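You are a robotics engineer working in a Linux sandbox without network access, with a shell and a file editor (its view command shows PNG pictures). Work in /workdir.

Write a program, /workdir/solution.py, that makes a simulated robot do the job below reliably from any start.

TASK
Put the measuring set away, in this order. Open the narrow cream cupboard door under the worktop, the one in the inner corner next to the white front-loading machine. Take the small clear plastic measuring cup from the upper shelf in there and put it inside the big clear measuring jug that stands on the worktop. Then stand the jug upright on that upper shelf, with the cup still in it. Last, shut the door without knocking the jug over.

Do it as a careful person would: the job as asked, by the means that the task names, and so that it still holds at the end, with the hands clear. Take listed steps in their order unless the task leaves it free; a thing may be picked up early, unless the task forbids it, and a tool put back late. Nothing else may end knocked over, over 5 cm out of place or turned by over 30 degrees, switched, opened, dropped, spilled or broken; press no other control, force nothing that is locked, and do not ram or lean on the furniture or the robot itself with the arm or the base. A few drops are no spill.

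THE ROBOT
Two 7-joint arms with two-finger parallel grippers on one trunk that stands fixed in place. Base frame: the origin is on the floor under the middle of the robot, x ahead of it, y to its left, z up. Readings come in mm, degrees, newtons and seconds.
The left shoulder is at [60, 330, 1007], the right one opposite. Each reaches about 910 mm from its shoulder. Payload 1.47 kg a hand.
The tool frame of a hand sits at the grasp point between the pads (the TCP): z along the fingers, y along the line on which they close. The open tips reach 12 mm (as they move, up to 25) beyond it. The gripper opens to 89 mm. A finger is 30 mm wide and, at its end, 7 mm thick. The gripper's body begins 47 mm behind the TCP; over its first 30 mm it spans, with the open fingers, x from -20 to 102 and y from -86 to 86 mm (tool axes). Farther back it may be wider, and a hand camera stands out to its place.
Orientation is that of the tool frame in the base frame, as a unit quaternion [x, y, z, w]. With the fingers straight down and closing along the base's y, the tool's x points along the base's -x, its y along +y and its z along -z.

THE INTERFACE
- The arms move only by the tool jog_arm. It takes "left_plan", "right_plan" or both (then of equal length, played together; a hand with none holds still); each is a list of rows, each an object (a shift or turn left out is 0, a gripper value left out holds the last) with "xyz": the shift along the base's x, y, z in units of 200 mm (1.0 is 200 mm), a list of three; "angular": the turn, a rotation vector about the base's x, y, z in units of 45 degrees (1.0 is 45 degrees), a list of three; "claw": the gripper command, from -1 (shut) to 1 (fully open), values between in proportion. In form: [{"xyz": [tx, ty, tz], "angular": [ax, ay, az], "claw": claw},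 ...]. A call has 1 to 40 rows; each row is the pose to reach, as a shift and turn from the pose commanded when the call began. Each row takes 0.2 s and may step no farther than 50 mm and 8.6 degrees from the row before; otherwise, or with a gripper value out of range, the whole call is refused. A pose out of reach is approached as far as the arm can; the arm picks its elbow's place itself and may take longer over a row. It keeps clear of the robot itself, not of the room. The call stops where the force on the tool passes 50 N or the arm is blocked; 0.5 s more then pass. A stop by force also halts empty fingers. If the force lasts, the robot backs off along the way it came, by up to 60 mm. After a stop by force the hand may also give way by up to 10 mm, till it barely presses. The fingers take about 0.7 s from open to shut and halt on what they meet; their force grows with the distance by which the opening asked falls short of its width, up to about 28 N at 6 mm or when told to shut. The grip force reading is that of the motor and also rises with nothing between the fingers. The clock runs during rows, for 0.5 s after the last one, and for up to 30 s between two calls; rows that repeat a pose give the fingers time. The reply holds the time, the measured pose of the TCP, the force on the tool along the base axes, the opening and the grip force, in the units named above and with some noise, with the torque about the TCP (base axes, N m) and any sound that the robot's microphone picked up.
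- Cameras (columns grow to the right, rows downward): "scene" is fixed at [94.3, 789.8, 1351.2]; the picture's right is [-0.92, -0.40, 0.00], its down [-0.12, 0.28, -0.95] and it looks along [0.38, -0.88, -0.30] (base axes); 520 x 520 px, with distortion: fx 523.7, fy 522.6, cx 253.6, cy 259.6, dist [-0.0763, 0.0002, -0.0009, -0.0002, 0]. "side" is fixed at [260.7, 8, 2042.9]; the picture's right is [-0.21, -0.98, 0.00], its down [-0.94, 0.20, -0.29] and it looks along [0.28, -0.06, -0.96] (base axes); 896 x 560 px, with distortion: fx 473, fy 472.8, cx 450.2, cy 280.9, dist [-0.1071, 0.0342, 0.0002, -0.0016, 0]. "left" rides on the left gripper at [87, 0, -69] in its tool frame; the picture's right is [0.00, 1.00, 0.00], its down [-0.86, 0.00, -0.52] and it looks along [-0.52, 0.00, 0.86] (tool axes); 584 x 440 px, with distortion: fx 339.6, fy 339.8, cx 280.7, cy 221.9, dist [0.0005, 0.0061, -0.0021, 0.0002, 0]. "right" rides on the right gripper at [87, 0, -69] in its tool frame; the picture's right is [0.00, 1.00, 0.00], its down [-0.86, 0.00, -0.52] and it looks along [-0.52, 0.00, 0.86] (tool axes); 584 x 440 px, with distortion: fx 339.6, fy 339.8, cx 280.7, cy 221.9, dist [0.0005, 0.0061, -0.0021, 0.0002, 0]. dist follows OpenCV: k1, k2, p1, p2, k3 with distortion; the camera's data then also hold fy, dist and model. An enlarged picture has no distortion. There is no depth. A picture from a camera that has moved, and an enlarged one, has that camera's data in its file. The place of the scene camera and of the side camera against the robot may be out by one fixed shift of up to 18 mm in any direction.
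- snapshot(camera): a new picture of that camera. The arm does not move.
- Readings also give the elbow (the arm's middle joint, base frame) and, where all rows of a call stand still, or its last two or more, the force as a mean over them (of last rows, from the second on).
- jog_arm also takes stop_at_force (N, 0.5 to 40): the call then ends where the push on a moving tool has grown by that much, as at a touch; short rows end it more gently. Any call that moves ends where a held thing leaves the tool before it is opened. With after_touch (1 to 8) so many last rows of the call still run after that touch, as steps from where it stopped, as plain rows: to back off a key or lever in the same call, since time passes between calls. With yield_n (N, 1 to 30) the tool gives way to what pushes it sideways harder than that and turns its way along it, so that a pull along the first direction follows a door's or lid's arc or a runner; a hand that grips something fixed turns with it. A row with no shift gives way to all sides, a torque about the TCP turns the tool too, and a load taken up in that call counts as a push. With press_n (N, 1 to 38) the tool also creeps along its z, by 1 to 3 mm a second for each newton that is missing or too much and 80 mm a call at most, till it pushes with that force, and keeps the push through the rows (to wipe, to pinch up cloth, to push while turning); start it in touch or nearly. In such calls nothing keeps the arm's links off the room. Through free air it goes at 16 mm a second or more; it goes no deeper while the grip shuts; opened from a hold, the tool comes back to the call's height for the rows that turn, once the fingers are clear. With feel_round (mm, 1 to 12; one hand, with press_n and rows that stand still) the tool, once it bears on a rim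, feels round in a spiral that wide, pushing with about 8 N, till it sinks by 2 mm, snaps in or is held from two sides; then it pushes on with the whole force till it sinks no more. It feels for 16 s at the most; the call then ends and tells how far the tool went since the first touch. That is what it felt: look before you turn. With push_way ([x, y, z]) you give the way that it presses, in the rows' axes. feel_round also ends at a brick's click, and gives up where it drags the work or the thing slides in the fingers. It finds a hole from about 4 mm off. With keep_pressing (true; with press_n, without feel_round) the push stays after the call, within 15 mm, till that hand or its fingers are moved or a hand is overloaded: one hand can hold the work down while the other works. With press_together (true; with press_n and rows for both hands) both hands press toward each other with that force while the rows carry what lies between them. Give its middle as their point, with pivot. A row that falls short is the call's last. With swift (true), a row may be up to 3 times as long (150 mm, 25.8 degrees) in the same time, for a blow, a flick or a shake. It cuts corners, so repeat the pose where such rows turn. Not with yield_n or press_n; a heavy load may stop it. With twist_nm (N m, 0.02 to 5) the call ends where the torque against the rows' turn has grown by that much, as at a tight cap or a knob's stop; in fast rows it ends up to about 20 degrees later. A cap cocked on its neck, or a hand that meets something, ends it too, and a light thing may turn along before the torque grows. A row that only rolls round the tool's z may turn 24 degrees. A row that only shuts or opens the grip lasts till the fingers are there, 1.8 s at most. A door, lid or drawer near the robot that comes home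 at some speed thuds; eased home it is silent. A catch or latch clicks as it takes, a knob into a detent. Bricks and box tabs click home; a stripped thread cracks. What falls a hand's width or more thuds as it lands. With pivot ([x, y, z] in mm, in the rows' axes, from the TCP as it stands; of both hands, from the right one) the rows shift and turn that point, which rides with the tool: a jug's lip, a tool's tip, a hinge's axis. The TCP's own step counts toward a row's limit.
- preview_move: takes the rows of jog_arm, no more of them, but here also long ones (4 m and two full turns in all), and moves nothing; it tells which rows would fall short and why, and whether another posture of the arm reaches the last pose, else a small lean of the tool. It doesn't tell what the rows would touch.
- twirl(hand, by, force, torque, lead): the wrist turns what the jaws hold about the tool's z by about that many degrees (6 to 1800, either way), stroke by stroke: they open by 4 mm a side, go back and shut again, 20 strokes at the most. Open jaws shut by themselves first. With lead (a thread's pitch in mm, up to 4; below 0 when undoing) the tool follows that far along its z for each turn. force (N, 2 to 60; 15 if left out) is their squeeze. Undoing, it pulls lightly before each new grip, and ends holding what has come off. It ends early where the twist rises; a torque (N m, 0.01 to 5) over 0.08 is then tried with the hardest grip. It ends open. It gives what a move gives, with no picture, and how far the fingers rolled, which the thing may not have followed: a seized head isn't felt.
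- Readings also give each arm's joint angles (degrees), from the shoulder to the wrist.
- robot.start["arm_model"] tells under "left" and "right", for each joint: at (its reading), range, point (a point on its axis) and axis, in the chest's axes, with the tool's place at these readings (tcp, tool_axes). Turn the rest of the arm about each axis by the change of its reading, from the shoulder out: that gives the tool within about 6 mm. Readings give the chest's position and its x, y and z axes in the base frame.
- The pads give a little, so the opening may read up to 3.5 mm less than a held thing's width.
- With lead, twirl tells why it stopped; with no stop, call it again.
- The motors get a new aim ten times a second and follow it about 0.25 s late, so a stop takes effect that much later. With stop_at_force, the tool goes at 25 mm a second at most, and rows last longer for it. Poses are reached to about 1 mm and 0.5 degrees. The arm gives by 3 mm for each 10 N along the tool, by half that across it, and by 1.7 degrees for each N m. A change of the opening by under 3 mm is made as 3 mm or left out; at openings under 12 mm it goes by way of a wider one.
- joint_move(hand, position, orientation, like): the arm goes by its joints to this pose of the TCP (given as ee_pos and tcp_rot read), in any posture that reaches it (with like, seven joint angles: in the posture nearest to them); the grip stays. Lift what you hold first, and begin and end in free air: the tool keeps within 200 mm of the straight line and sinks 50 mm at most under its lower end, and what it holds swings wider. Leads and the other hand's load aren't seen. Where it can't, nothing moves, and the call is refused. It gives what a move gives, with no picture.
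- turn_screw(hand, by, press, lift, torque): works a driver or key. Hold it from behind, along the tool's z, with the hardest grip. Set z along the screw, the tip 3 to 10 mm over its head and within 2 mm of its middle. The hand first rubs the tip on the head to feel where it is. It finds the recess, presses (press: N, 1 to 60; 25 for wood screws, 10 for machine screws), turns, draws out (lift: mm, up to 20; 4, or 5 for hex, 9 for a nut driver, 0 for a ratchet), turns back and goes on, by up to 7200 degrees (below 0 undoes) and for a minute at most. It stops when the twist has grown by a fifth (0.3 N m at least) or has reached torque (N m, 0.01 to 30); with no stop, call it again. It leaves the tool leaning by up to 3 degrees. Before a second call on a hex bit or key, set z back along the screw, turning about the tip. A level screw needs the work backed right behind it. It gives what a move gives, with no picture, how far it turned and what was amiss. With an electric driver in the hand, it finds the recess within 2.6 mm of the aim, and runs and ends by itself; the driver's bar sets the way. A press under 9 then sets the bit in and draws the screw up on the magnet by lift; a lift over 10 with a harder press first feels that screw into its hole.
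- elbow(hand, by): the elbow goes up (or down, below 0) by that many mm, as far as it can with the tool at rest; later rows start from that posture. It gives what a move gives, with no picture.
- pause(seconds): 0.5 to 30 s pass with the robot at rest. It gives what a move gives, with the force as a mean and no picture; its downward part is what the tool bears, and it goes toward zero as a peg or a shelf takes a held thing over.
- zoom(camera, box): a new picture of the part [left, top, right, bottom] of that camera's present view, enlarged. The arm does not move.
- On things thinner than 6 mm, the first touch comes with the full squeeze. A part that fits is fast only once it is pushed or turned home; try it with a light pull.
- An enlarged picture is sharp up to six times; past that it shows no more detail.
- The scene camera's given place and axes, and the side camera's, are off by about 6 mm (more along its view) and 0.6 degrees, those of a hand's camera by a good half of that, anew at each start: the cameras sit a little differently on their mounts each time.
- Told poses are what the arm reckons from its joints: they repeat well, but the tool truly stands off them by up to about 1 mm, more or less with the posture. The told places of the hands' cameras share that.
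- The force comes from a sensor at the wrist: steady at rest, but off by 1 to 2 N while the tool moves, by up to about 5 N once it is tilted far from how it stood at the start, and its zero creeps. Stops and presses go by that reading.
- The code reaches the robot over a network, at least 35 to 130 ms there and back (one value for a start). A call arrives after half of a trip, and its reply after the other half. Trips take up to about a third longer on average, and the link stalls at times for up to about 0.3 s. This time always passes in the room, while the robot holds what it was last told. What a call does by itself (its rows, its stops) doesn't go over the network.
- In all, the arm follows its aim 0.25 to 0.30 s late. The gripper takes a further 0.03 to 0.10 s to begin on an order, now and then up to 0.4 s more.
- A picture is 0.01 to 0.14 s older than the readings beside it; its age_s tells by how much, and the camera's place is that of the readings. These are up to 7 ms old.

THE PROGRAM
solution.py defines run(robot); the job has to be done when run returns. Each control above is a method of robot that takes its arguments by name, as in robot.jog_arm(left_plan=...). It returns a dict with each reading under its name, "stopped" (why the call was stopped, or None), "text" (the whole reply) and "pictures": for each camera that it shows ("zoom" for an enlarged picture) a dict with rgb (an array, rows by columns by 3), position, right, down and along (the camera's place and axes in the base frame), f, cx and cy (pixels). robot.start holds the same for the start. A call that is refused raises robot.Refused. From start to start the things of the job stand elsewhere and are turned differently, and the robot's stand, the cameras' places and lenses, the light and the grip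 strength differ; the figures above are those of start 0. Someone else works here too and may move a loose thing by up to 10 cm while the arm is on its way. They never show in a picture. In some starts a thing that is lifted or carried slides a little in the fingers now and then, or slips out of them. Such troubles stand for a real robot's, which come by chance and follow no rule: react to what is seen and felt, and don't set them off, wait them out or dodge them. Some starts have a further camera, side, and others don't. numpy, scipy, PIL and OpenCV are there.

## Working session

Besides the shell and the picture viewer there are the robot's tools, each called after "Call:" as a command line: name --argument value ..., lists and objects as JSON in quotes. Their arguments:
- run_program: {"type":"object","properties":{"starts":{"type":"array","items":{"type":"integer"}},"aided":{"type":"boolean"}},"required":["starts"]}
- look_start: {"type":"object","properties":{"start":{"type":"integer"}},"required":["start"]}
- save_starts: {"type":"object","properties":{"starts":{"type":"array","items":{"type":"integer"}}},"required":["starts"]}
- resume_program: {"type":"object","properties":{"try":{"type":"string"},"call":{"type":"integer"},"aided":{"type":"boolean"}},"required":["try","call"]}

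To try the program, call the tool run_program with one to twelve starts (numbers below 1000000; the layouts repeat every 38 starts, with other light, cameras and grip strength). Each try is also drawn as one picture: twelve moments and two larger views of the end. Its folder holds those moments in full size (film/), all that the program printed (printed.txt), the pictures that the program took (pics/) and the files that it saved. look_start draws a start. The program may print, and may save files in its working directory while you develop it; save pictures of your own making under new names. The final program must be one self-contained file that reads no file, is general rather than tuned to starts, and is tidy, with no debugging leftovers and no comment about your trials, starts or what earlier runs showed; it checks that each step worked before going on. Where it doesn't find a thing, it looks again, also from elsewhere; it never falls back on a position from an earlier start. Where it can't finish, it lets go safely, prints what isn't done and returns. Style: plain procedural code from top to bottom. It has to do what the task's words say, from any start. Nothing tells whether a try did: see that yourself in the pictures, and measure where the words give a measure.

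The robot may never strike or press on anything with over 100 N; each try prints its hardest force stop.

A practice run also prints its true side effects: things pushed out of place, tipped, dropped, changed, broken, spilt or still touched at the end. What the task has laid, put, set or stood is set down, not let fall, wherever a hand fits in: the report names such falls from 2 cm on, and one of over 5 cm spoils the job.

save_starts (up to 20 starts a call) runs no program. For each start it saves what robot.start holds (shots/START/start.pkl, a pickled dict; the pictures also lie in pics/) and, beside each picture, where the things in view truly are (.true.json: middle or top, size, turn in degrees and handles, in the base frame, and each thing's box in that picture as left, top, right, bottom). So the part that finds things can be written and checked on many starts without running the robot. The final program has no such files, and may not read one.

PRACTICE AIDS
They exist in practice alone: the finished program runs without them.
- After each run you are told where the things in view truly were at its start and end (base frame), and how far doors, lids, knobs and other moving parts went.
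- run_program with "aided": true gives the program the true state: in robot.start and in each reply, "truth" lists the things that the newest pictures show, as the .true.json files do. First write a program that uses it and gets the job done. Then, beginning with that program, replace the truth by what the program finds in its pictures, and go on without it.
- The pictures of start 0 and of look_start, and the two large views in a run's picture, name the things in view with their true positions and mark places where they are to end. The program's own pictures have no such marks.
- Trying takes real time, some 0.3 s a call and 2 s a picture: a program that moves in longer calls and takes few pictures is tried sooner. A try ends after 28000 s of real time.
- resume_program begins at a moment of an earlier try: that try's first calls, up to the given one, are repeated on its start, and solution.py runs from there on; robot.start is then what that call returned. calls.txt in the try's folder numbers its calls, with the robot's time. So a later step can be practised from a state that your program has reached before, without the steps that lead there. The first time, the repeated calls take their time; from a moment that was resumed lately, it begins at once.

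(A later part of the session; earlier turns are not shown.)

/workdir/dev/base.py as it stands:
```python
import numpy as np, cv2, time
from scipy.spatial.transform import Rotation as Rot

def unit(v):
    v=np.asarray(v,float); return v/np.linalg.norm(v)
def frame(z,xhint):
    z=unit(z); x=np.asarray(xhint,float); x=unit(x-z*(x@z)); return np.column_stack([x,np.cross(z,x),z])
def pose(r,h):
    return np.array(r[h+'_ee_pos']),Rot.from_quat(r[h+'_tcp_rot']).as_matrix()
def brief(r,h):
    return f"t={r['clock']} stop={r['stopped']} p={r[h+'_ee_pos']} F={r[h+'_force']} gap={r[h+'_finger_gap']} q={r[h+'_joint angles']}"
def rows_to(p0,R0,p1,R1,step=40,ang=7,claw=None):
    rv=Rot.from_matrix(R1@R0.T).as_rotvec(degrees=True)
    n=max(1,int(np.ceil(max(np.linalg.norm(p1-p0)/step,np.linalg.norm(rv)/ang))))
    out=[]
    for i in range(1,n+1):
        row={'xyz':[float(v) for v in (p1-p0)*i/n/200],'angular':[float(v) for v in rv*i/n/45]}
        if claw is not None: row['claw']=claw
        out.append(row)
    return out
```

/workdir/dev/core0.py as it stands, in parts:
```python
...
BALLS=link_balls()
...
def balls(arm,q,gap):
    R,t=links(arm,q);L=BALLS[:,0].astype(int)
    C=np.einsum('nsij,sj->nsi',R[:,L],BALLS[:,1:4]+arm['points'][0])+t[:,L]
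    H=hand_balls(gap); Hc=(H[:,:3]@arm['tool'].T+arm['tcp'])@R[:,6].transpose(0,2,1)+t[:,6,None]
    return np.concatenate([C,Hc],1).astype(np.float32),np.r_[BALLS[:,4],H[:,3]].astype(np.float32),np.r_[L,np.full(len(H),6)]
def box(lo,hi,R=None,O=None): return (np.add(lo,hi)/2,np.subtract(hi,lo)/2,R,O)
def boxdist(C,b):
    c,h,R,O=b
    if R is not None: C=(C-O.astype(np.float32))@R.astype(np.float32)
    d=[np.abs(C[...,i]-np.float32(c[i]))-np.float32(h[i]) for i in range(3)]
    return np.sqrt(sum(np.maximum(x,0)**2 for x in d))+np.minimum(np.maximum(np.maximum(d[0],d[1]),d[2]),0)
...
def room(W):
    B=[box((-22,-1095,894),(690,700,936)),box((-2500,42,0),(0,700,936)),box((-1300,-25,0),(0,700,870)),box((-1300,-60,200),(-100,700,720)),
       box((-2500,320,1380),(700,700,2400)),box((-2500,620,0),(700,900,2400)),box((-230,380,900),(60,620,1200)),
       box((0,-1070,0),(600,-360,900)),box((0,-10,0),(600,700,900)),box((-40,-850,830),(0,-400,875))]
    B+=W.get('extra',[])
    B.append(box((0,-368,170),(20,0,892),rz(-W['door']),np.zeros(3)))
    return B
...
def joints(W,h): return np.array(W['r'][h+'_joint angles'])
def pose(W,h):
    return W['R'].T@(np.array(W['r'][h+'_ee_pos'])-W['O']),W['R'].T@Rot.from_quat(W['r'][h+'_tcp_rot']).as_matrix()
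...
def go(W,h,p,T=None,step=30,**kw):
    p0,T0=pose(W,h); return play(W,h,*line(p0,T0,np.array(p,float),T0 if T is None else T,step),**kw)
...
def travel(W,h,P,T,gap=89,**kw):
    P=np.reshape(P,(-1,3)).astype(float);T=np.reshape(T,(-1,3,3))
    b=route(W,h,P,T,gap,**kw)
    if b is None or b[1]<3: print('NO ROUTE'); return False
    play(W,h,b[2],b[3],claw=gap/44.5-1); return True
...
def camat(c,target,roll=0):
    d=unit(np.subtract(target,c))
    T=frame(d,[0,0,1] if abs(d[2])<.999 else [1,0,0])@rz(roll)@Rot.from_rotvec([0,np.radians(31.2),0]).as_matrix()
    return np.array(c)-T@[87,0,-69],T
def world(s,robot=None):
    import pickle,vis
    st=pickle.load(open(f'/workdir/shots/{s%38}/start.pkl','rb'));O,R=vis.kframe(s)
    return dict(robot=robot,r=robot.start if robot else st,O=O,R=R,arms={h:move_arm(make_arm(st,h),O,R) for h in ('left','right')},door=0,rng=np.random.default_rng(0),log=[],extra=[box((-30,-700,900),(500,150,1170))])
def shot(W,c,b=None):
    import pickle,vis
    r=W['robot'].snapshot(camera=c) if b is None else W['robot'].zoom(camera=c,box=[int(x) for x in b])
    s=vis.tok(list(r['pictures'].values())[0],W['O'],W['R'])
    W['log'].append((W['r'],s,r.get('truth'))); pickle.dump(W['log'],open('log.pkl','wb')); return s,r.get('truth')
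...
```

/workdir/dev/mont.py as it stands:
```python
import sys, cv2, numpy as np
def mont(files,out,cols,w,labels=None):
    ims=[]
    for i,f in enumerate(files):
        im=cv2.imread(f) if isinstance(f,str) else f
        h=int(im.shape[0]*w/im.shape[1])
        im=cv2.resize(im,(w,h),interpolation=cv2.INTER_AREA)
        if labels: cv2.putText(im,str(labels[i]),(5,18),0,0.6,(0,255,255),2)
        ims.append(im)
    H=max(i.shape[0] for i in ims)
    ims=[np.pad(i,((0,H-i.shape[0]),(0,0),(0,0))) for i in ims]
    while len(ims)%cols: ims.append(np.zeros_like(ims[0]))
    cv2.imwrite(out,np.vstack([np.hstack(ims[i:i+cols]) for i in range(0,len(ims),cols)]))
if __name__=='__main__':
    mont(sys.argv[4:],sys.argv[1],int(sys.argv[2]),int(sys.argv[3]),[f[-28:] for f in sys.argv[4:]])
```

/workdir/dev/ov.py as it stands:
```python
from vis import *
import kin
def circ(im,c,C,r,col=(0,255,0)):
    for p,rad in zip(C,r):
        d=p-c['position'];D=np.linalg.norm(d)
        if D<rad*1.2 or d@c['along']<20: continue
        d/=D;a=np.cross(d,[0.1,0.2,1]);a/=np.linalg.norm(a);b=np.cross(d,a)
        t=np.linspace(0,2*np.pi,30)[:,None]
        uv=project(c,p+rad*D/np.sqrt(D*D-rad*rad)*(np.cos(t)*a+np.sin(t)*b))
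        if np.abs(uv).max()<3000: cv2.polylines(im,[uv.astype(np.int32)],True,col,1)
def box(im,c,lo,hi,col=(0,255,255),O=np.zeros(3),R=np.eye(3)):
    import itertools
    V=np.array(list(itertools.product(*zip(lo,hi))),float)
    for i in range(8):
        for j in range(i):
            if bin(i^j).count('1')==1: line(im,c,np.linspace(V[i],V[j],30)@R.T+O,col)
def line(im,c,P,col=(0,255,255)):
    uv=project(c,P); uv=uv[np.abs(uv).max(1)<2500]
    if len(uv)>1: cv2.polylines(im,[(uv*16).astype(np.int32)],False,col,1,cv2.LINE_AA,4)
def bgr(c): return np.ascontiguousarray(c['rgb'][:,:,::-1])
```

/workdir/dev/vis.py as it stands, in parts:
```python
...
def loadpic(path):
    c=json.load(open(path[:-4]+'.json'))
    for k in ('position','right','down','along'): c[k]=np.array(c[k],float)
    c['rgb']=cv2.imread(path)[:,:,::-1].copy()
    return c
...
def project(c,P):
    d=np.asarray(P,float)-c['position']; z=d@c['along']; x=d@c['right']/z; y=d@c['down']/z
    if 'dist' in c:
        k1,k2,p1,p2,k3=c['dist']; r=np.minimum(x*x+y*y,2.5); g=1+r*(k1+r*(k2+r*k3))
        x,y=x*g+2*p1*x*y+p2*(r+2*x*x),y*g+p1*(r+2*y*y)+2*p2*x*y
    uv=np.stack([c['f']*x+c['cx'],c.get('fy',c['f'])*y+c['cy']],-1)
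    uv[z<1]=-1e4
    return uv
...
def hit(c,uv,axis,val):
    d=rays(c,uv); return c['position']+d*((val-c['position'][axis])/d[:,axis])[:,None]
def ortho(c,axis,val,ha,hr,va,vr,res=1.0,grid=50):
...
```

Call:
run_program --starts '[0]' --aided true

```text
start 0: the program ran to its end; ended at 40 s after 14 calls; force stops 0; side effects: none; picture: runs/009_start0/film.png
truly, at the start (base frame, mm): corner cupboard door middle [604.0, -120.0, 530.0], turned to 0.0 degrees (shut 0.0, open 72.0); measuring jug middle [779.0, -139.0, 1008.0], turned 95.0 degrees; potted thyme middle [558.0, -431.0, 1046.0], turned -135.0 degrees
truly, at the end (base frame, mm): corner cupboard door middle [562.0, 90.0, 530.0], turned to 71.5 degrees (shut 0.0, open 72.0); measuring jug middle [779.0, -139.0, 1008.0], turned 95.0 degrees; tumble dryer programme dial middle [497.0, 244.0, 778.0], turned to -0.0 degrees (shut 0.0, open 300.0); dryer water tank middle [489.0, 507.0, 774.0], turned -45.0 degrees; washing machine start button middle [236.0, 516.0, 762.0], slid to -0.0 (shut 0.0, open 2.0); potted thyme middle [558.0, -431.0, 1046.0], turned -135.0 degrees; tumble dryer door middle [473.0, 267.0, 470.0], turned to 0.0 degrees (shut 0.0, open 100.0)
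truly, parts that move: corner cupboard door turns from 0 (shut) to 72 (open) degrees: 0 at the start, 0 to 71.8 on the way, 71.5 at the end; tumble dryer start button slides from 0 (shut) to 2 (open) mm: -0 at the start, -0 to -0 on the way, -0 at the end; tumble dryer power button slides from 0 (shut) to 2 (open) mm: -0 at the start, -0 to -0 on the way, -0 at the end; tumble dryer programme dial turns from 0 (shut) to 300 (open) degrees: -0 at the start, -0 to -0 on the way, -0 at the end; washing machine start button slides from 0 (shut) to 2 (open) mm: -0 at the start, -0 to -0 on the way, -0 at the end; tumble dryer door turns from 0 (shut) to 100 (open) degrees: 0 at the start, 0 to 0 on the way, 0 at the end
0 q=[  6.  -1. -28.  90.  61.  91.  -3.] []
t=20.9 None p=[ -91.7 -318.7  899.5] F=[ 0.4 -1.8 -1.2] gap=52.0 q=[ 51.  18.   2. 113. 165.   6. 103.] []
t=23.0 None p=[ -37.1 -328.4  857.8] F=[-4.7 -0.9 -1.9] gap=51.6 q=[ 55.  31.  -2. 101. 163.   8. 107.] []
gap 33.6 27.7 [-7.  -0.8  1.3]
t=27.7 None p=[ -90.  -320.4  860.7] F=[ 1.7 -0.4  2.3] gap=33.2 q=[ 56.  22.  -4. 115. 164.  12. 104.] []
t=32.1 None p=[-236.  -245.5  861.7] F=[13.7 -5.7  2.2] gap=33.6 q=[ 46.  -2.  -5. 149. 135.  26. 117.] []
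t=36.8 None p=[-339.1  -79.1  863.2] F=[-8.4 -4.9 15.6] gap=34.0 q=[ 29. -12. -25. 160. 102.  37. 128.] []
gap 51.6 0.1 [ 0.6 -1.5 -0.9]
t=40.1 None p=[-367.9  -75.4  883. ] F=[ 0.6 -1.7 -0.6] gap=51.6 q=[ 25. -20. -26. 162.  83.  38. 138.] []
[{'name': 'corner cupboard door', 'centre': [562.0, 90.0, 530.0], 'handles': [[443.0, 184.0, 852.0]], 'moves': 'turns', 'axis': [0.0, 0.0, -1.0], 'pivot': [729.0, 15.0, 170.0], 'now': 71.5, 'shut_open': [0.0, 72.0]}, {'name': 'measuring jug', 'centre': [779.0, -139.0, 1008.0], 'size': [173.0, 120.0, 145.0], 'yaw': 95.0, 'tilt': 0, 'foot_top_z': [936.0, 1081.0], 'handles': [[772.0, -59.0, 1016.0]]}, {'name': 'tumble dryer programme dial', 'centre': [497.0, 244.0, 778.0], 'handles': [[495.0, 242.0, 778.0]], 'moves': 'turns', 'axis': [0.71, 0.71, 0.0], 'pivot': [504.0, 251.0, 778.0], 'now': -0.0, 'shut_open': [0.0, 300.0]}, {'name': 'tumble dryer power button', 'centre': [619.0, 133.0, 762.0], 'handles': [[618.0, 132.0, 762.0]], 'moves': 'slides', 'axis': [0.71, 0.71, 0.0], 'now': -0.0, 'shut_open': [0.0, 2.0]}, {'name': 'dryer water tank', 'centre': [489.0, 507.0, 774.0], 'size': [223.0, 418.0, 100.0], 'yaw': -45.0, 'tilt': 0, 'foot_top_z': [724.0, 824.0], 'handles': [[348.0, 366.0, 754.0]]}, {'name': 'tumble dryer start button', 'centre': [662.0, 90.0, 762.0], 'handles': [[660.0, 89.0, 762.0]], 'moves': 'slides', 'axis': [0.71, 0.71, 0.0], 'now': -0.0, 'shut_open': [0.0, 2.0]}, {'name': 'washing machine start button', 'centre': [236.0, 516.0, 762.0], 'handles': [[235.0, 515.0, 762.0]], 'moves': 'slides', 'axis': [0.71, 0.71, 0.0], 'now': -0.0, 'shut_open': [0.0, 2.0]}, {'name': 'potted thyme', 'centre': [558.0, -431.0, 1046.0], 'size': [193.0, 198.0, 220.0], 'yaw': -135.0, 'tilt': 0, 'foot_top_z': [936.0, 1156.0]}, {'name': 'tumble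 dryer door', 'centre': [473.0, 267.0, 470.0], 'handles': [[316.0, 326.0, 470.0]], 'moves': 'turns', 'axis': [0.0, 0.0, 1.0], 'pivot': [636.0, 97.0, 470.0], 'now': 0.0, 'shut_open': [0.0, 100.0]}]
```

```bash
cd /workdir; d=$(ls -d runs/* | tail -1); head -c 600 $d/printed.txt; python3 dev/mont.py dev/m1.png 3 584 $(ls $d/pics/*.png | grep -v 000_); tail -3 $d/calls.txt
```

```text
route left rounds 8 margin 8 want 16 q [ 51.  18.   1. 114. 165.   7. 104.] [ 23. -22. -25. 163.  82.  39. 138.]
t=12.2 None p=[-318.4   95.  1263.5] F=[ 1.  -2.5 -0.6] gap=52.0 q=[  6.  -1. -28.  90.  61.  91.  -3.] []
t=20.9 None p=[ -91.7 -318.7  899.5] F=[ 0.4 -1.8 -1.2] gap=52.0 q=[ 51.  18.   2. 113. 165.   6. 103.] []
t=23.0 None p=[ -37.1 -328.4  857.8] F=[-4.7 -0.9 -1.9] gap=51.6 q=[ 55.  31.  -2. 101. 163.   8. 107.] []
gap 33.6 27.7 [-7.  -0.8  1.3]
t=27.7 None p=[ -90.  -320.4  860.7] F=[ 1.7 -0.4  2.3] gap=33.2 q=[ 56.  22.  -4. 115. 164.  12. 104.] []
t=32.1 None p=[-236.  -245.512 40.2 s snapshot
13 40.3 s snapshot
14 40.4 s snapshot
```

View /workdir/dev/m1.png

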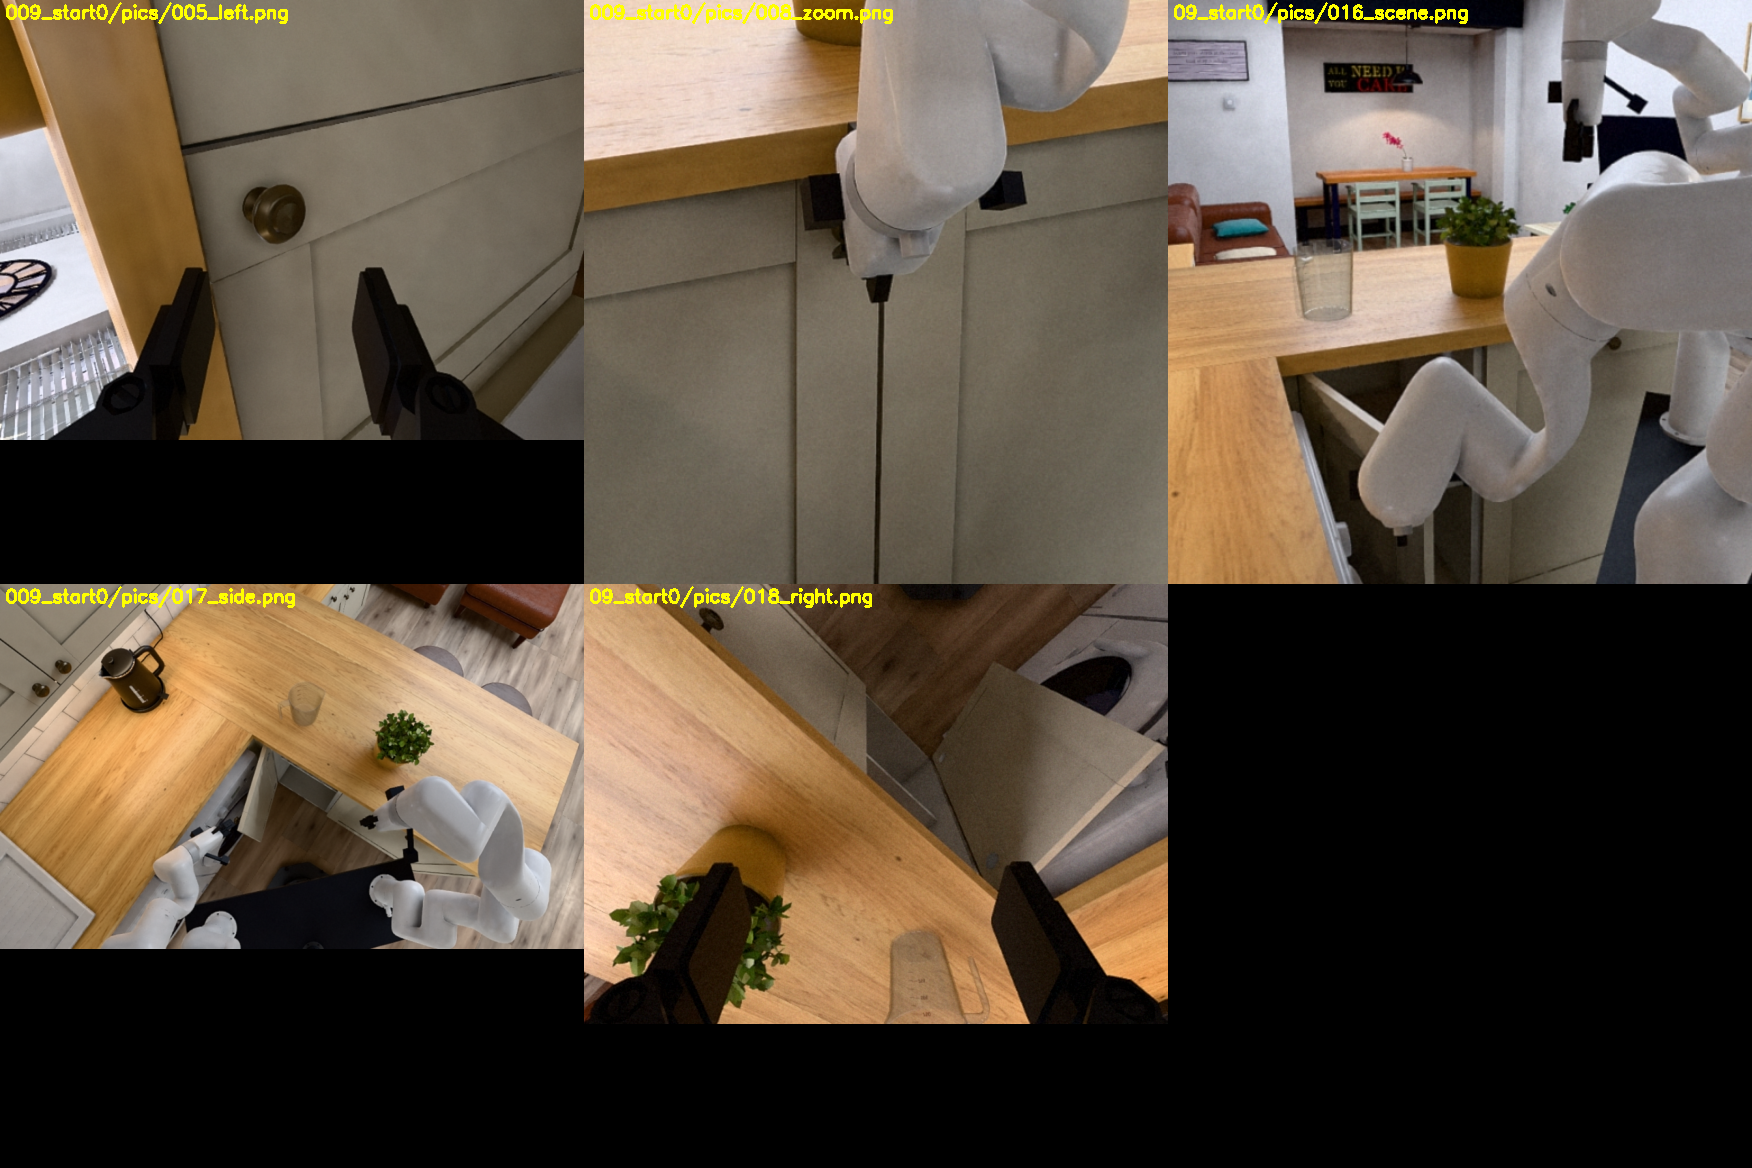

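```bash
cd /workdir/dev && cat > ../solution.py <<'E'
import sys; sys.path.insert(0,'/workdir/dev')
from core0 import *
import vis
def run(robot):
    W=world(0,robot); W['door']=71.5
    W['extra'].append(box((0,-400,0),(500,0,900)))
    p,T=pose(W,'left')
    go(W,'left',p+[0,-10,110])
    for c,tg in (((-240,-260,900),(100,-185,650)),((-170,-280,800),(100,-185,650)),((-140,-200,760),(100,-185,650))):
        if not travel(W,'left',*camat(c,tg)): continue
        s,tr=shot(W,'left')
        for t in tr or []:
            if 'dryer' not in t['name'] and 'door' not in t['name']: print(t,W['R'].T@(t['centre']-W['O']))
            if 'egg' in t['name']:
                u,v=vis.project(s,(W['R'].T@(t['centre']-W['O']))[None])[0]
                shot(W,'left',[u-120,v-90,u+120,v+90])
E
time OMP_NUM_THREADS=1 python3 fake0.py 0 /workdir/runs/009_start0/log.pkl
```

```text
t=41.4 None p=[-367.9  -85.4  993. ] F=[ 0.6 -1.7 -0.6] gap=51.6 q=[ 16. -41. -16. 162.  58.  41. 172.] []
route left rounds 8 margin 16 want 18 q [ 147.  -78. -122.  148.  160.   83.  116.] [ 147.  -78. -122.  148.  160.   83.  116.]
t=49.9 None p=[-486.5 -217.9 1283.2] F=[ 0.6 -1.7 -0.6] gap=51.6 q=[ 76. -47. -67. 137.  69. 118. 134.] []
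t=55.8 None p=[-179.5 -246.6  807.9] F=[ 0.6 -1.7 -0.6] gap=51.6 q=[ 147.  -79. -122.  148.  159.   83.  115.] []
route left rounds 8 margin 7 want 12 q [ 81.  92. -24.  96.  53. -78.  19.] [ 81.  92. -24.  95.  53. -78.  19.]
t=64.3 None p=[-353.1 -456.7 1116.9] F=[ 0.6 -1.7 -0.6] gap=51.6 q=[ 82. -42. -27. 152.  71.  49.  72.] []
t=72.0 None p=[-100.  -255.4  717.4] F=[ 0.6 -1.7 -0.6] gap=51.6 q=[ 80.  91. -23.  95.  52. -79.  19.] []
route left rounds 8 margin 21 want 25 q [  90.   88.  -41.  106. -140.   78. -141.] [  90.   88.  -41.  106. -140.   78. -141.]
t=80.5 None p=[-247.9 -330.5  496.1] F=[ 0.6 -1.7 -0.6] gap=51.6 q=[  54.   67.    4.  103.  -63.   27. -102.] []
t=87.8 None p=[ -61.6 -195.1  681.5] F=[ 0.6 -1.7 -0.6] gap=51.6 q=[  91.   90.  -42.  106. -139.   77. -140.] []
real	0m8.433s
user	0m6.764s
sys	0m1.194s
```

Call:
resume_program --try "009_start0" --call 11 --aided true

```text
start 0: the program crashed; ended at 90 s after 11 calls; force stops 0; side effects: none; picture: runs/010_start0/film.png
truly, at the start (base frame, mm): corner cupboard door middle [604.0, -120.0, 530.0], turned to 0.0 degrees (shut 0.0, open 72.0); measuring jug middle [779.0, -139.0, 1008.0], turned 95.0 degrees; potted thyme middle [558.0, -431.0, 1046.0], turned -135.0 degrees
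truly, at the end (base frame, mm): corner cupboard door middle [562.0, 90.0, 530.0], turned to 71.5 degrees (shut 0.0, open 72.0); egg water measure middle [784.0, -228.0, 571.0], turned -175.0 degrees; measuring jug middle [779.0, -139.0, 1008.0], turned 95.0 degrees; top corner cupboard shelf top [823.0, -337.0, 533.0], turned -135.0 degrees; tumble dryer programme dial middle [497.0, 244.0, 778.0], turned to -0.0 degrees (shut 0.0, open 300.0); potted thyme middle [558.0, -431.0, 1046.0], turned -135.0 degrees; tumble dryer door middle [473.0, 267.0, 470.0], turned to 0.0 degrees (shut 0.0, open 100.0)
truly, parts that move: corner cupboard door turns from 0 (shut) to 72 (open) degrees: 0 at the start, 0 to 71.8 on the way, 71.5 at the end; tumble dryer start button slides from 0 (shut) to 2 (open) mm: -0 at the start, -0 to -0 on the way, -0 at the end; tumble dryer power button slides from 0 (shut) to 2 (open) mm: -0 at the start, -0 to -0 on the way, -0 at the end; tumble dryer programme dial turns from 0 (shut) to 300 (open) degrees: -0 at the start, -0 to -0 on the way, -0 at the end; washing machine start button slides from 0 (shut) to 2 (open) mm: -0 at the start, -0 to -0 on the way, -0 at the end; tumble dryer door turns from 0 (shut) to 100 (open) degrees: 0 at the start, 0 to 0 on the way, 0 at the end
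.0, 1081.0], 'handles': [[772.0, -59.0, 1016.0]]} [ 144.24978336  -73.53910524 1008.        ]
{'name': 'potted thyme', 'centre': [558.0, -431.0, 1046.0], 'size': [193.0, 198.0, 220.0], 'yaw': -135.0, 'tilt': 0, 'foot_top_z': [936.0, 1156.0]} [ 194.45436483 -436.28488399 1046.        ]
route left rounds 8 margin 4 want 12 q [ 168.  -96. -130.  120.  150.   94.  120.] [ 168.  -96. -130.  120.  150.   94.  120.]
t=68.0 stopped in row 40 (left hand): the arm was blocked (forearm on something outside); the commanded pose is now the measured one p=[-104.7 -282.6  911.5] F=[ 0.9 -2.6  0.2] gap=88.8 q=[ 164.  -68. -127.  132.  137.   90.  111.] ['the left forearm leant on something, up to 27 N']
{'name': 'measuring jug', 'centre': [779.0, -139.0, 1008.0], 'size': [173.0, 120.0, 145.0], 'yaw': 95.0, 'tilt': 0, 'foot_top_z': [936.0, 1081.0], 'handles': [[772.0, -59.0, 1016.0]]} [ 144.24978336  -73.53910524 1008.        ]
{'name': 'potted thyme', 'centre': [558.0, -431.0, 1046.0], 'size': [193.0, 198.0, 220.0], 'yaw': -135.0, 'tilt': 0, 'foot_top_z': [936.0, 1156.0]} [ 194.45436483 -436.28488399 1046.        ]
route left rounds 8 margin 15 want 25 q [  88.   87.  -40.  106. -142.   79. -142.] [  88.   87.  -40.  106. -142.   79. -142.]
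t=79.4 None p=[-512.5 -331.6  965.6] F=[ 0.4 -0.8  1.2] gap=88.8 q=[ 87. -39. -29. 147.   2.  90. -11.] []
t=88.0 None p=[ -39.  -185.5  811.3] F=[ 0.1 -1.4  0.1] gap=88.8 q=[  88.   78.  -41.  106. -126.   84. -124.] []
t=89.8 None p=[ -61.2 -196.2  682.1] F=[ 0.5 -1.5 -0.2] gap=88.8 q=[  92.   90.  -43.  106. -138.   76. -140.] []
{'name': 'egg water measure', 'centre': [784.0, -228.0, 571.0], 'size': [46.0, 45.0, 75.0], 'yaw': -175.0, 'tilt': 0, 'foot_top_z': [533.0, 608.0]} [ 210.71782079 -132.93607486  571.        ]
{'name': 'measuring jug', 'centre': [779.0, -139.0, 1008.0], 'size': [173.0, 120.0, 145.0], 'yaw': 95.0, 'tilt': 0, 'foot_top_z': [936.0, 1081.0], 'handles': [[772.0, -59.0, 1016.0]]} [ 144.24978336  -73.53910524 1008.        ]
Traceback (most recent call last):
  File "solution.py", line 13, in run
    if 'dryer' not in t['name'] and 'door' not in t['name']: print(t,W['R'].T@(t['centre']-W['O']))
                                                                               ~^^^^^^^^^^
KeyError: 'centre'
```

```bash
cd /workdir; d=$(ls -d runs/* | tail -1); head -c 1500 $d/printed.txt; python3 dev/mont.py dev/m1.png 3 584 $(ls $d/pics/*.png | grep -v 000_); tail -3 $d/calls.txt
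```

```text
t=41.6 None p=[-368.2  -85.9  993.3] F=[ 1.2 -1.5 -0.8] gap=51.6 q=[ 15. -41. -15. 162.  59.  42. 171.] []
route left rounds 8 margin 15 want 18 q [ 147.  -80. -122.  148.  159.   83.  115.] [ 147.  -80. -122.  148.  159.   83.  115.]
t=52.8 None p=[-292.7 -264.4 1287.8] F=[ 1.7 -4.7  2.9] gap=88.8 q=[114. -65. -74. 143. 102.  72. 130.] []
t=56.2 stopped in row 11 (left hand): the arm was blocked (forearm on something outside); the commanded pose is now the measured one p=[-260.6 -275.6 1203.8] F=[ 1.3 -3.2  2.1] gap=88.8 q=[128. -74. -89. 153. 122.  82. 139.] ['the left forearm leant on something, up to 42 N']
{'name': 'measuring jug', 'centre': [779.0, -139.0, 1008.0], 'size': [173.0, 120.0, 145.0], 'yaw': 95.0, 'tilt': 0, 'foot_top_z': [936.0, 1081.0], 'handles': [[772.0, -59.0, 1016.0]]} [ 144.24978336  -73.53910524 1008.        ]
{'name': 'potted thyme', 'centre': [558.0, -431.0, 1046.0], 'size': [193.0, 198.0, 220.0], 'yaw': -135.0, 'tilt': 0, 'foot_top_z': [936.0, 1156.0]} [ 194.45436483 -436.28488399 1046.        ]
route left rounds 8 margin 4 want 12 q [ 168.  -96. -130.  120.  150.   94.  120.] [ 168.  -96. -130.  120.  150.   94.  120.]
t=68.0 stopped in row 40 (left hand): the arm was blocked (forearm on something outside); the commanded pose is now the measured one p=[-104.7 -282.6  911.5] F=[ 0.9 -2.6  0.2] gap=88.8 q=[ 164.  -68. -127.  132.  137.   90.  111.] ['the left forearm leant on something, up to 27 N']
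{'name': 'measuring jug', 'centre': [779.0, -139.020 89.8 s jog_arm
21 89.9 s snapshot
22 90.0 s zoom
```

View /workdir/dev/m1.png

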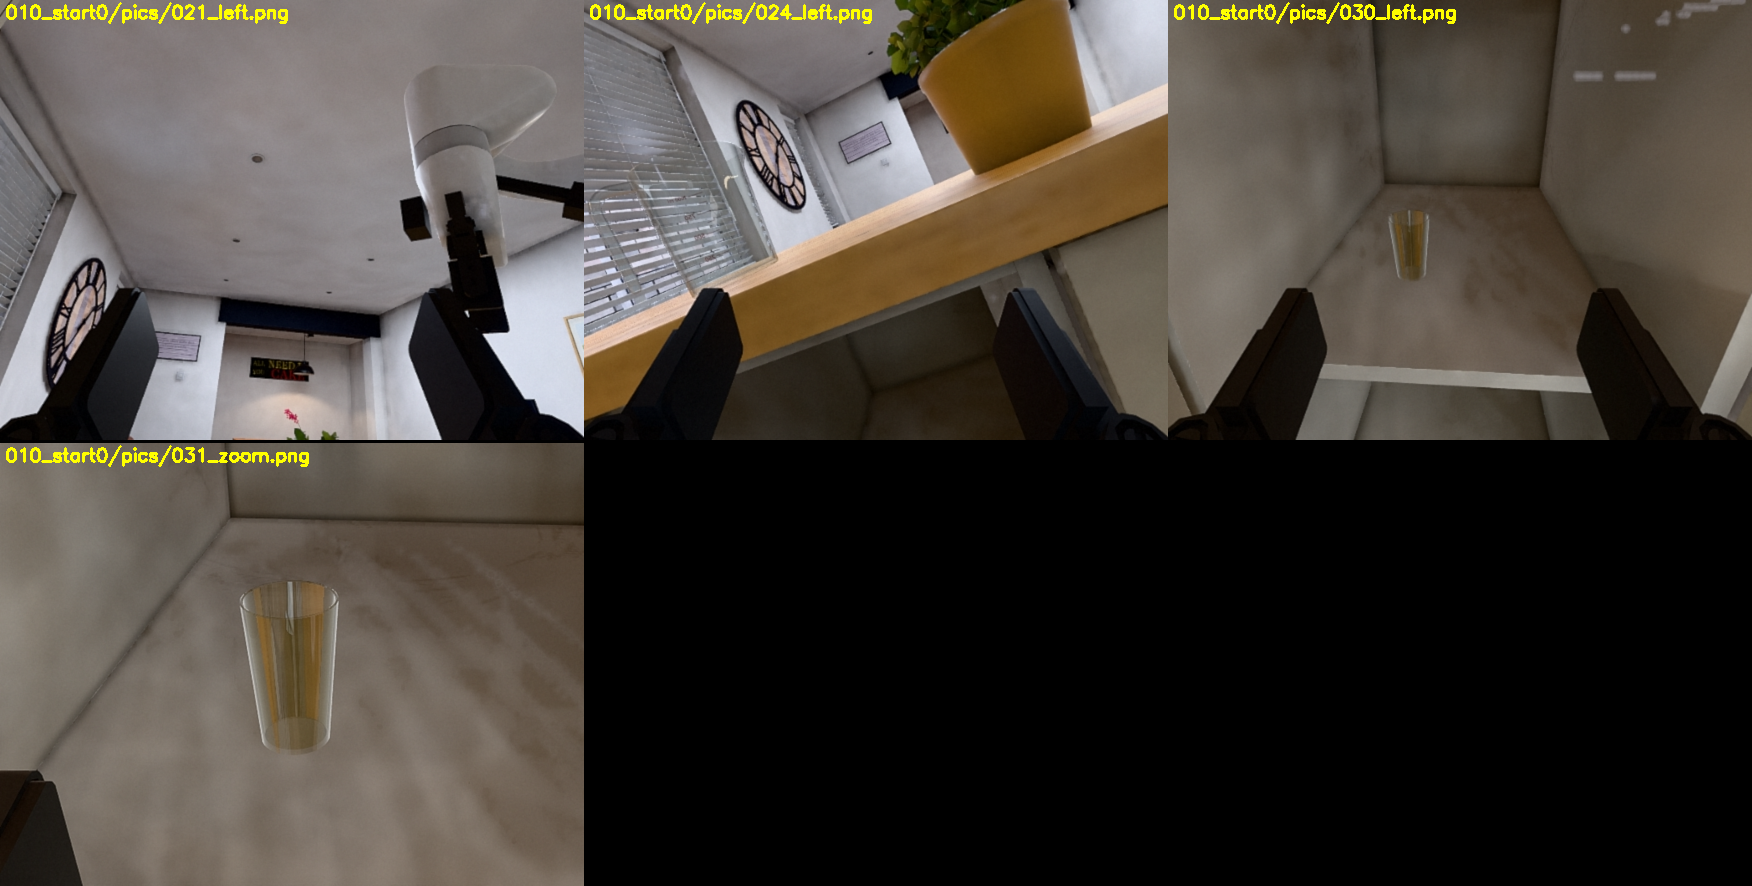

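```bash
cd /workdir/dev && python3 - <<'E'
from ov import *
import core0 as K
np.set_printoptions(precision=0,suppress=True,linewidth=200)
log=pickle.load(open('../runs/010_start0/log.pkl','rb'))
W=K.world(0);W['door']=71.5
for r,c,t in log[:2]:
    W['r']=r;C,rad,L=K.balls(W['arms']['left'],K.joints(W,'left'),89)
    D=np.array([K.boxdist(C[0],b)-rad for b in K.room(W)]);b,i=np.unravel_index(D.argmin(),D.shape);print(D.min(),b,L[i],C[0,i],K.BALLS[i])
print([t for t in log[2][2] if 'shelf' in t['name']])
c=log[2][1]
print(hit(c,[[217,183],[372,186],[160,365],[412,378],[145,280],[430,285]],2,533))
im=cv2.resize(bgr(c),None,fx=1.5,fy=1.5)
a=ortho(log[1][1],0,20,1,(-100,-420),2,(960,760),res=0.5,grid=20)
l9=pickle.load(open('../runs/009_start0/log.pkl','rb'))
b=ortho(l9[-2][1],2,740,1,(100,-950),0,(0,-900),res=1.5,grid=50)
s=loadpic('../shots/9/pics/000_side.png');d=ortho(s,2,740,1,(550,-550),0,(250,-250),res=1.5,grid=50)
s=loadpic('../shots/26/pics/000_side.png');e=ortho(s,2,740,1,(550,-550),0,(250,-250),res=1.5,grid=50)
s=loadpic('../shots/3/pics/000_scene.png');f=ortho(s,1,0,0,(200,-200),2,(1750,650),res=1.65,grid=50)
o=np.zeros((1070,1900,3),np.uint8)
for x,y,i in ((0,0,im),(0,665,a),(880,0,d),(880,336,e),(1620,0,f),(660,672,ortho(l9[-2][1],2,936,0,(-1300,-100),1,(700,-90),res=2,grid=50))): o[y:y+i.shape[0],x:x+i.shape[1]]=i
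cv2.imwrite('m1.png',o)
E
```

```text
89.82492 1 3 [-554.  -16. 1053.] [  3. -25.   0. 410.  41.]
19.437157 11 4 [-388. -160.  887.] [  4. -25. -42. 560.  32.]
[{'name': 'top corner cupboard shelf', 'top': [823.0, -337.0, 533.0], 'size': [322.0, 479.0], 'yaw': -135.0}]
[[ 560.  -16.  533.]
 [ 561. -350.  533.]
 [  63.  -87.  533.]
 [  64. -294.  533.]
 [ 185.  -20.  533.]
 [ 197. -351.  533.]]
```

View /workdir/dev/m1.png

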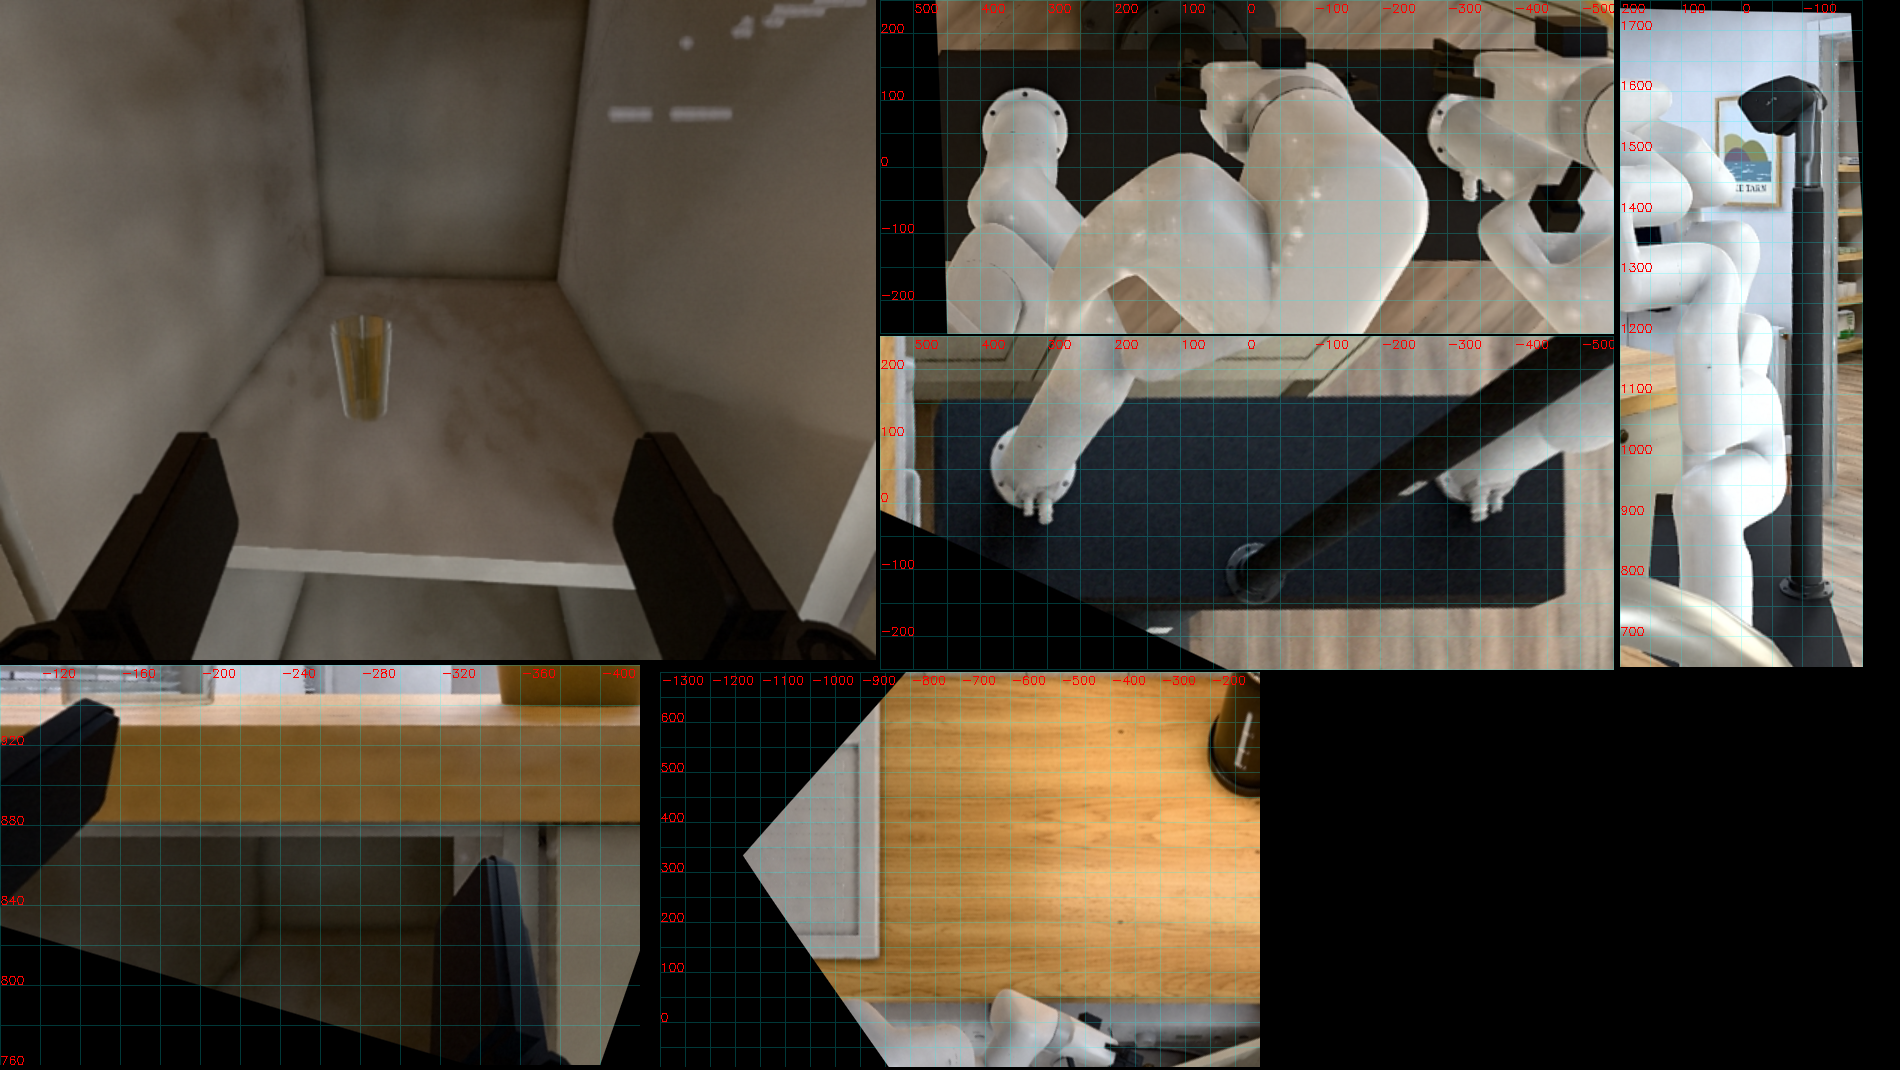

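```bash
cd /workdir/dev && ls ../runs/010_start0/film; python3 - <<'E'
from ov import *
import core0 as K
from mont import mont
np.set_printoptions(precision=0,suppress=True,linewidth=200)
log=pickle.load(open('../runs/010_start0/log.pkl','rb'))
W=K.world(0);W['door']=71.5
for r,c,t in log[:2]:
    W['r']=r;C,rad,L=K.balls(W['arms']['left'],K.joints(W,'left'),89)
    print([(int(l),*map(int,c)) for l,c in zip(L,C[0]) if l<6]); print(r['text'][:330])
f=sorted(glob.glob('../runs/010_start0/film/*'))
mont(f[:8],'m1.png',4,440,[x[-10:] for x in f])
E
```

```text
00_0s.png
01_12s.png
02_21s.png
03_21s.png
04_28s.png
05_37s.png
06_53s.png
07_68s.png
08_79s.png
09_79s.png
10_88s.png
11_90s.png
[(0, -695, -250, 897), (0, -695, -250, 933), (0, -695, -250, 970), (0, -695, -250, 1007), (0, -656, -281, 1007), (1, -641, -258, 1058), (1, -647, -210, 1071), (1, -652, -162, 1084), (1, -683, -144, 1061), (1, -709, -130, 1040), (1, -714, -92, 1051), (1, -718, -58, 1060), (2, -698, -16, 1083), (2, -688, 6, 1096), (2, -677, 29, 1108), (2, -709, 17, 1138), (3, -624, 46, 1175), (3, -601, 33, 1156), (3, -578, 20, 1137), (3, -554, 7, 1118), (3, -553, -5, 1081), (3, -553, -16, 1053), (3, -537, -40, 1046), (3, -520, -64, 1039), (3, -504, -88, 1032), (4, -483, -118, 1033), (4, -466, -132, 1012), (4, -449, -145, 992), (5, -399, -210, 1003), (5, -423, -206, 1018), (5, -448, -201, 1033), (5, -472, -197, 1048), (5, -451, -238, 1049), (5, -457, -277, 1021), (5, -441, -279, 1048), (5, -425, -281, 1075), (5, -408, -283, 1102)]
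clock: 56.2
left_ee_pos: [349.8, 4.4, 1203.8]
left_tcp_rot: [0.247, -0.105, 0.841, 0.47]
left_force: [-1.3, -3.2, 2.1]
left_moment: [-0.29, 0.32, 0.22]
left_finger_gap: 88.8
left_finger_force: 0.1
left_joint angles: [128.3, -74.4, -88.6, 153.2, 121.5, 82.1, 138.7]
left_elbow: [276.0, 519.1, 1087.0]
right_ee_pos: [304.4, -245.5, 
[(0, -695, -250, 897), (0, -695, -250, 933), (0, -695, -250, 970), (0, -695, -250, 1007), (0, -682, -298, 1007), (1, -659, -293, 1056), (1, -636, -253, 1074), (1, -613, -213, 1093), (1, -626, -177, 1073), (1, -638, -149, 1054), (1, -620, -117, 1069), (1, -604, -88, 1082), (2, -560, -63, 1093), (2, -536, -49, 1099), (2, -513, -36, 1106), (2, -526, -48, 1147), (3, -435, -41, 1144), (3, -423, -47, 1114), (3, -412, -52, 1084), (3, -400, -58, 1054), (3, -416, -59, 1018), (3, -430, -60, 991), (3, -421, -81, 971), (3, -412, -101, 951), (3, -403, -122, 931), (4, -388, -152, 915), (4, -387, -160, 887), (4, -386, -168, 858), (5, -336, -227, 825), (5, -348, -228, 851), (5, -361, -229, 877), (5, -374, -230, 902), (5, -351, -267, 887), (5, -367, -304, 860), (5, -339, -305, 874), (5, -311, -306, 888), (5, -282, -308, 902)]
clock: 68.0
left_ee_pos: [455.1, -110.8, 911.5]
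left_tcp_rot: [0.423, -0.318, 0.835, 0.153]
left_force: [-1.2, -2.5, 0.2]
left_moment: [-0.15, 0.16, 0.37]
left_finger_gap: 88.8
left_finger_force: 0.0
left_joint angles: [164.4, -67.8, -126.9, 131.7, 136.9, 89.9, 111.4]
left_elbow: [343.8, 365.9, 1087.9]
right_ee_pos: [304.5, -245
```

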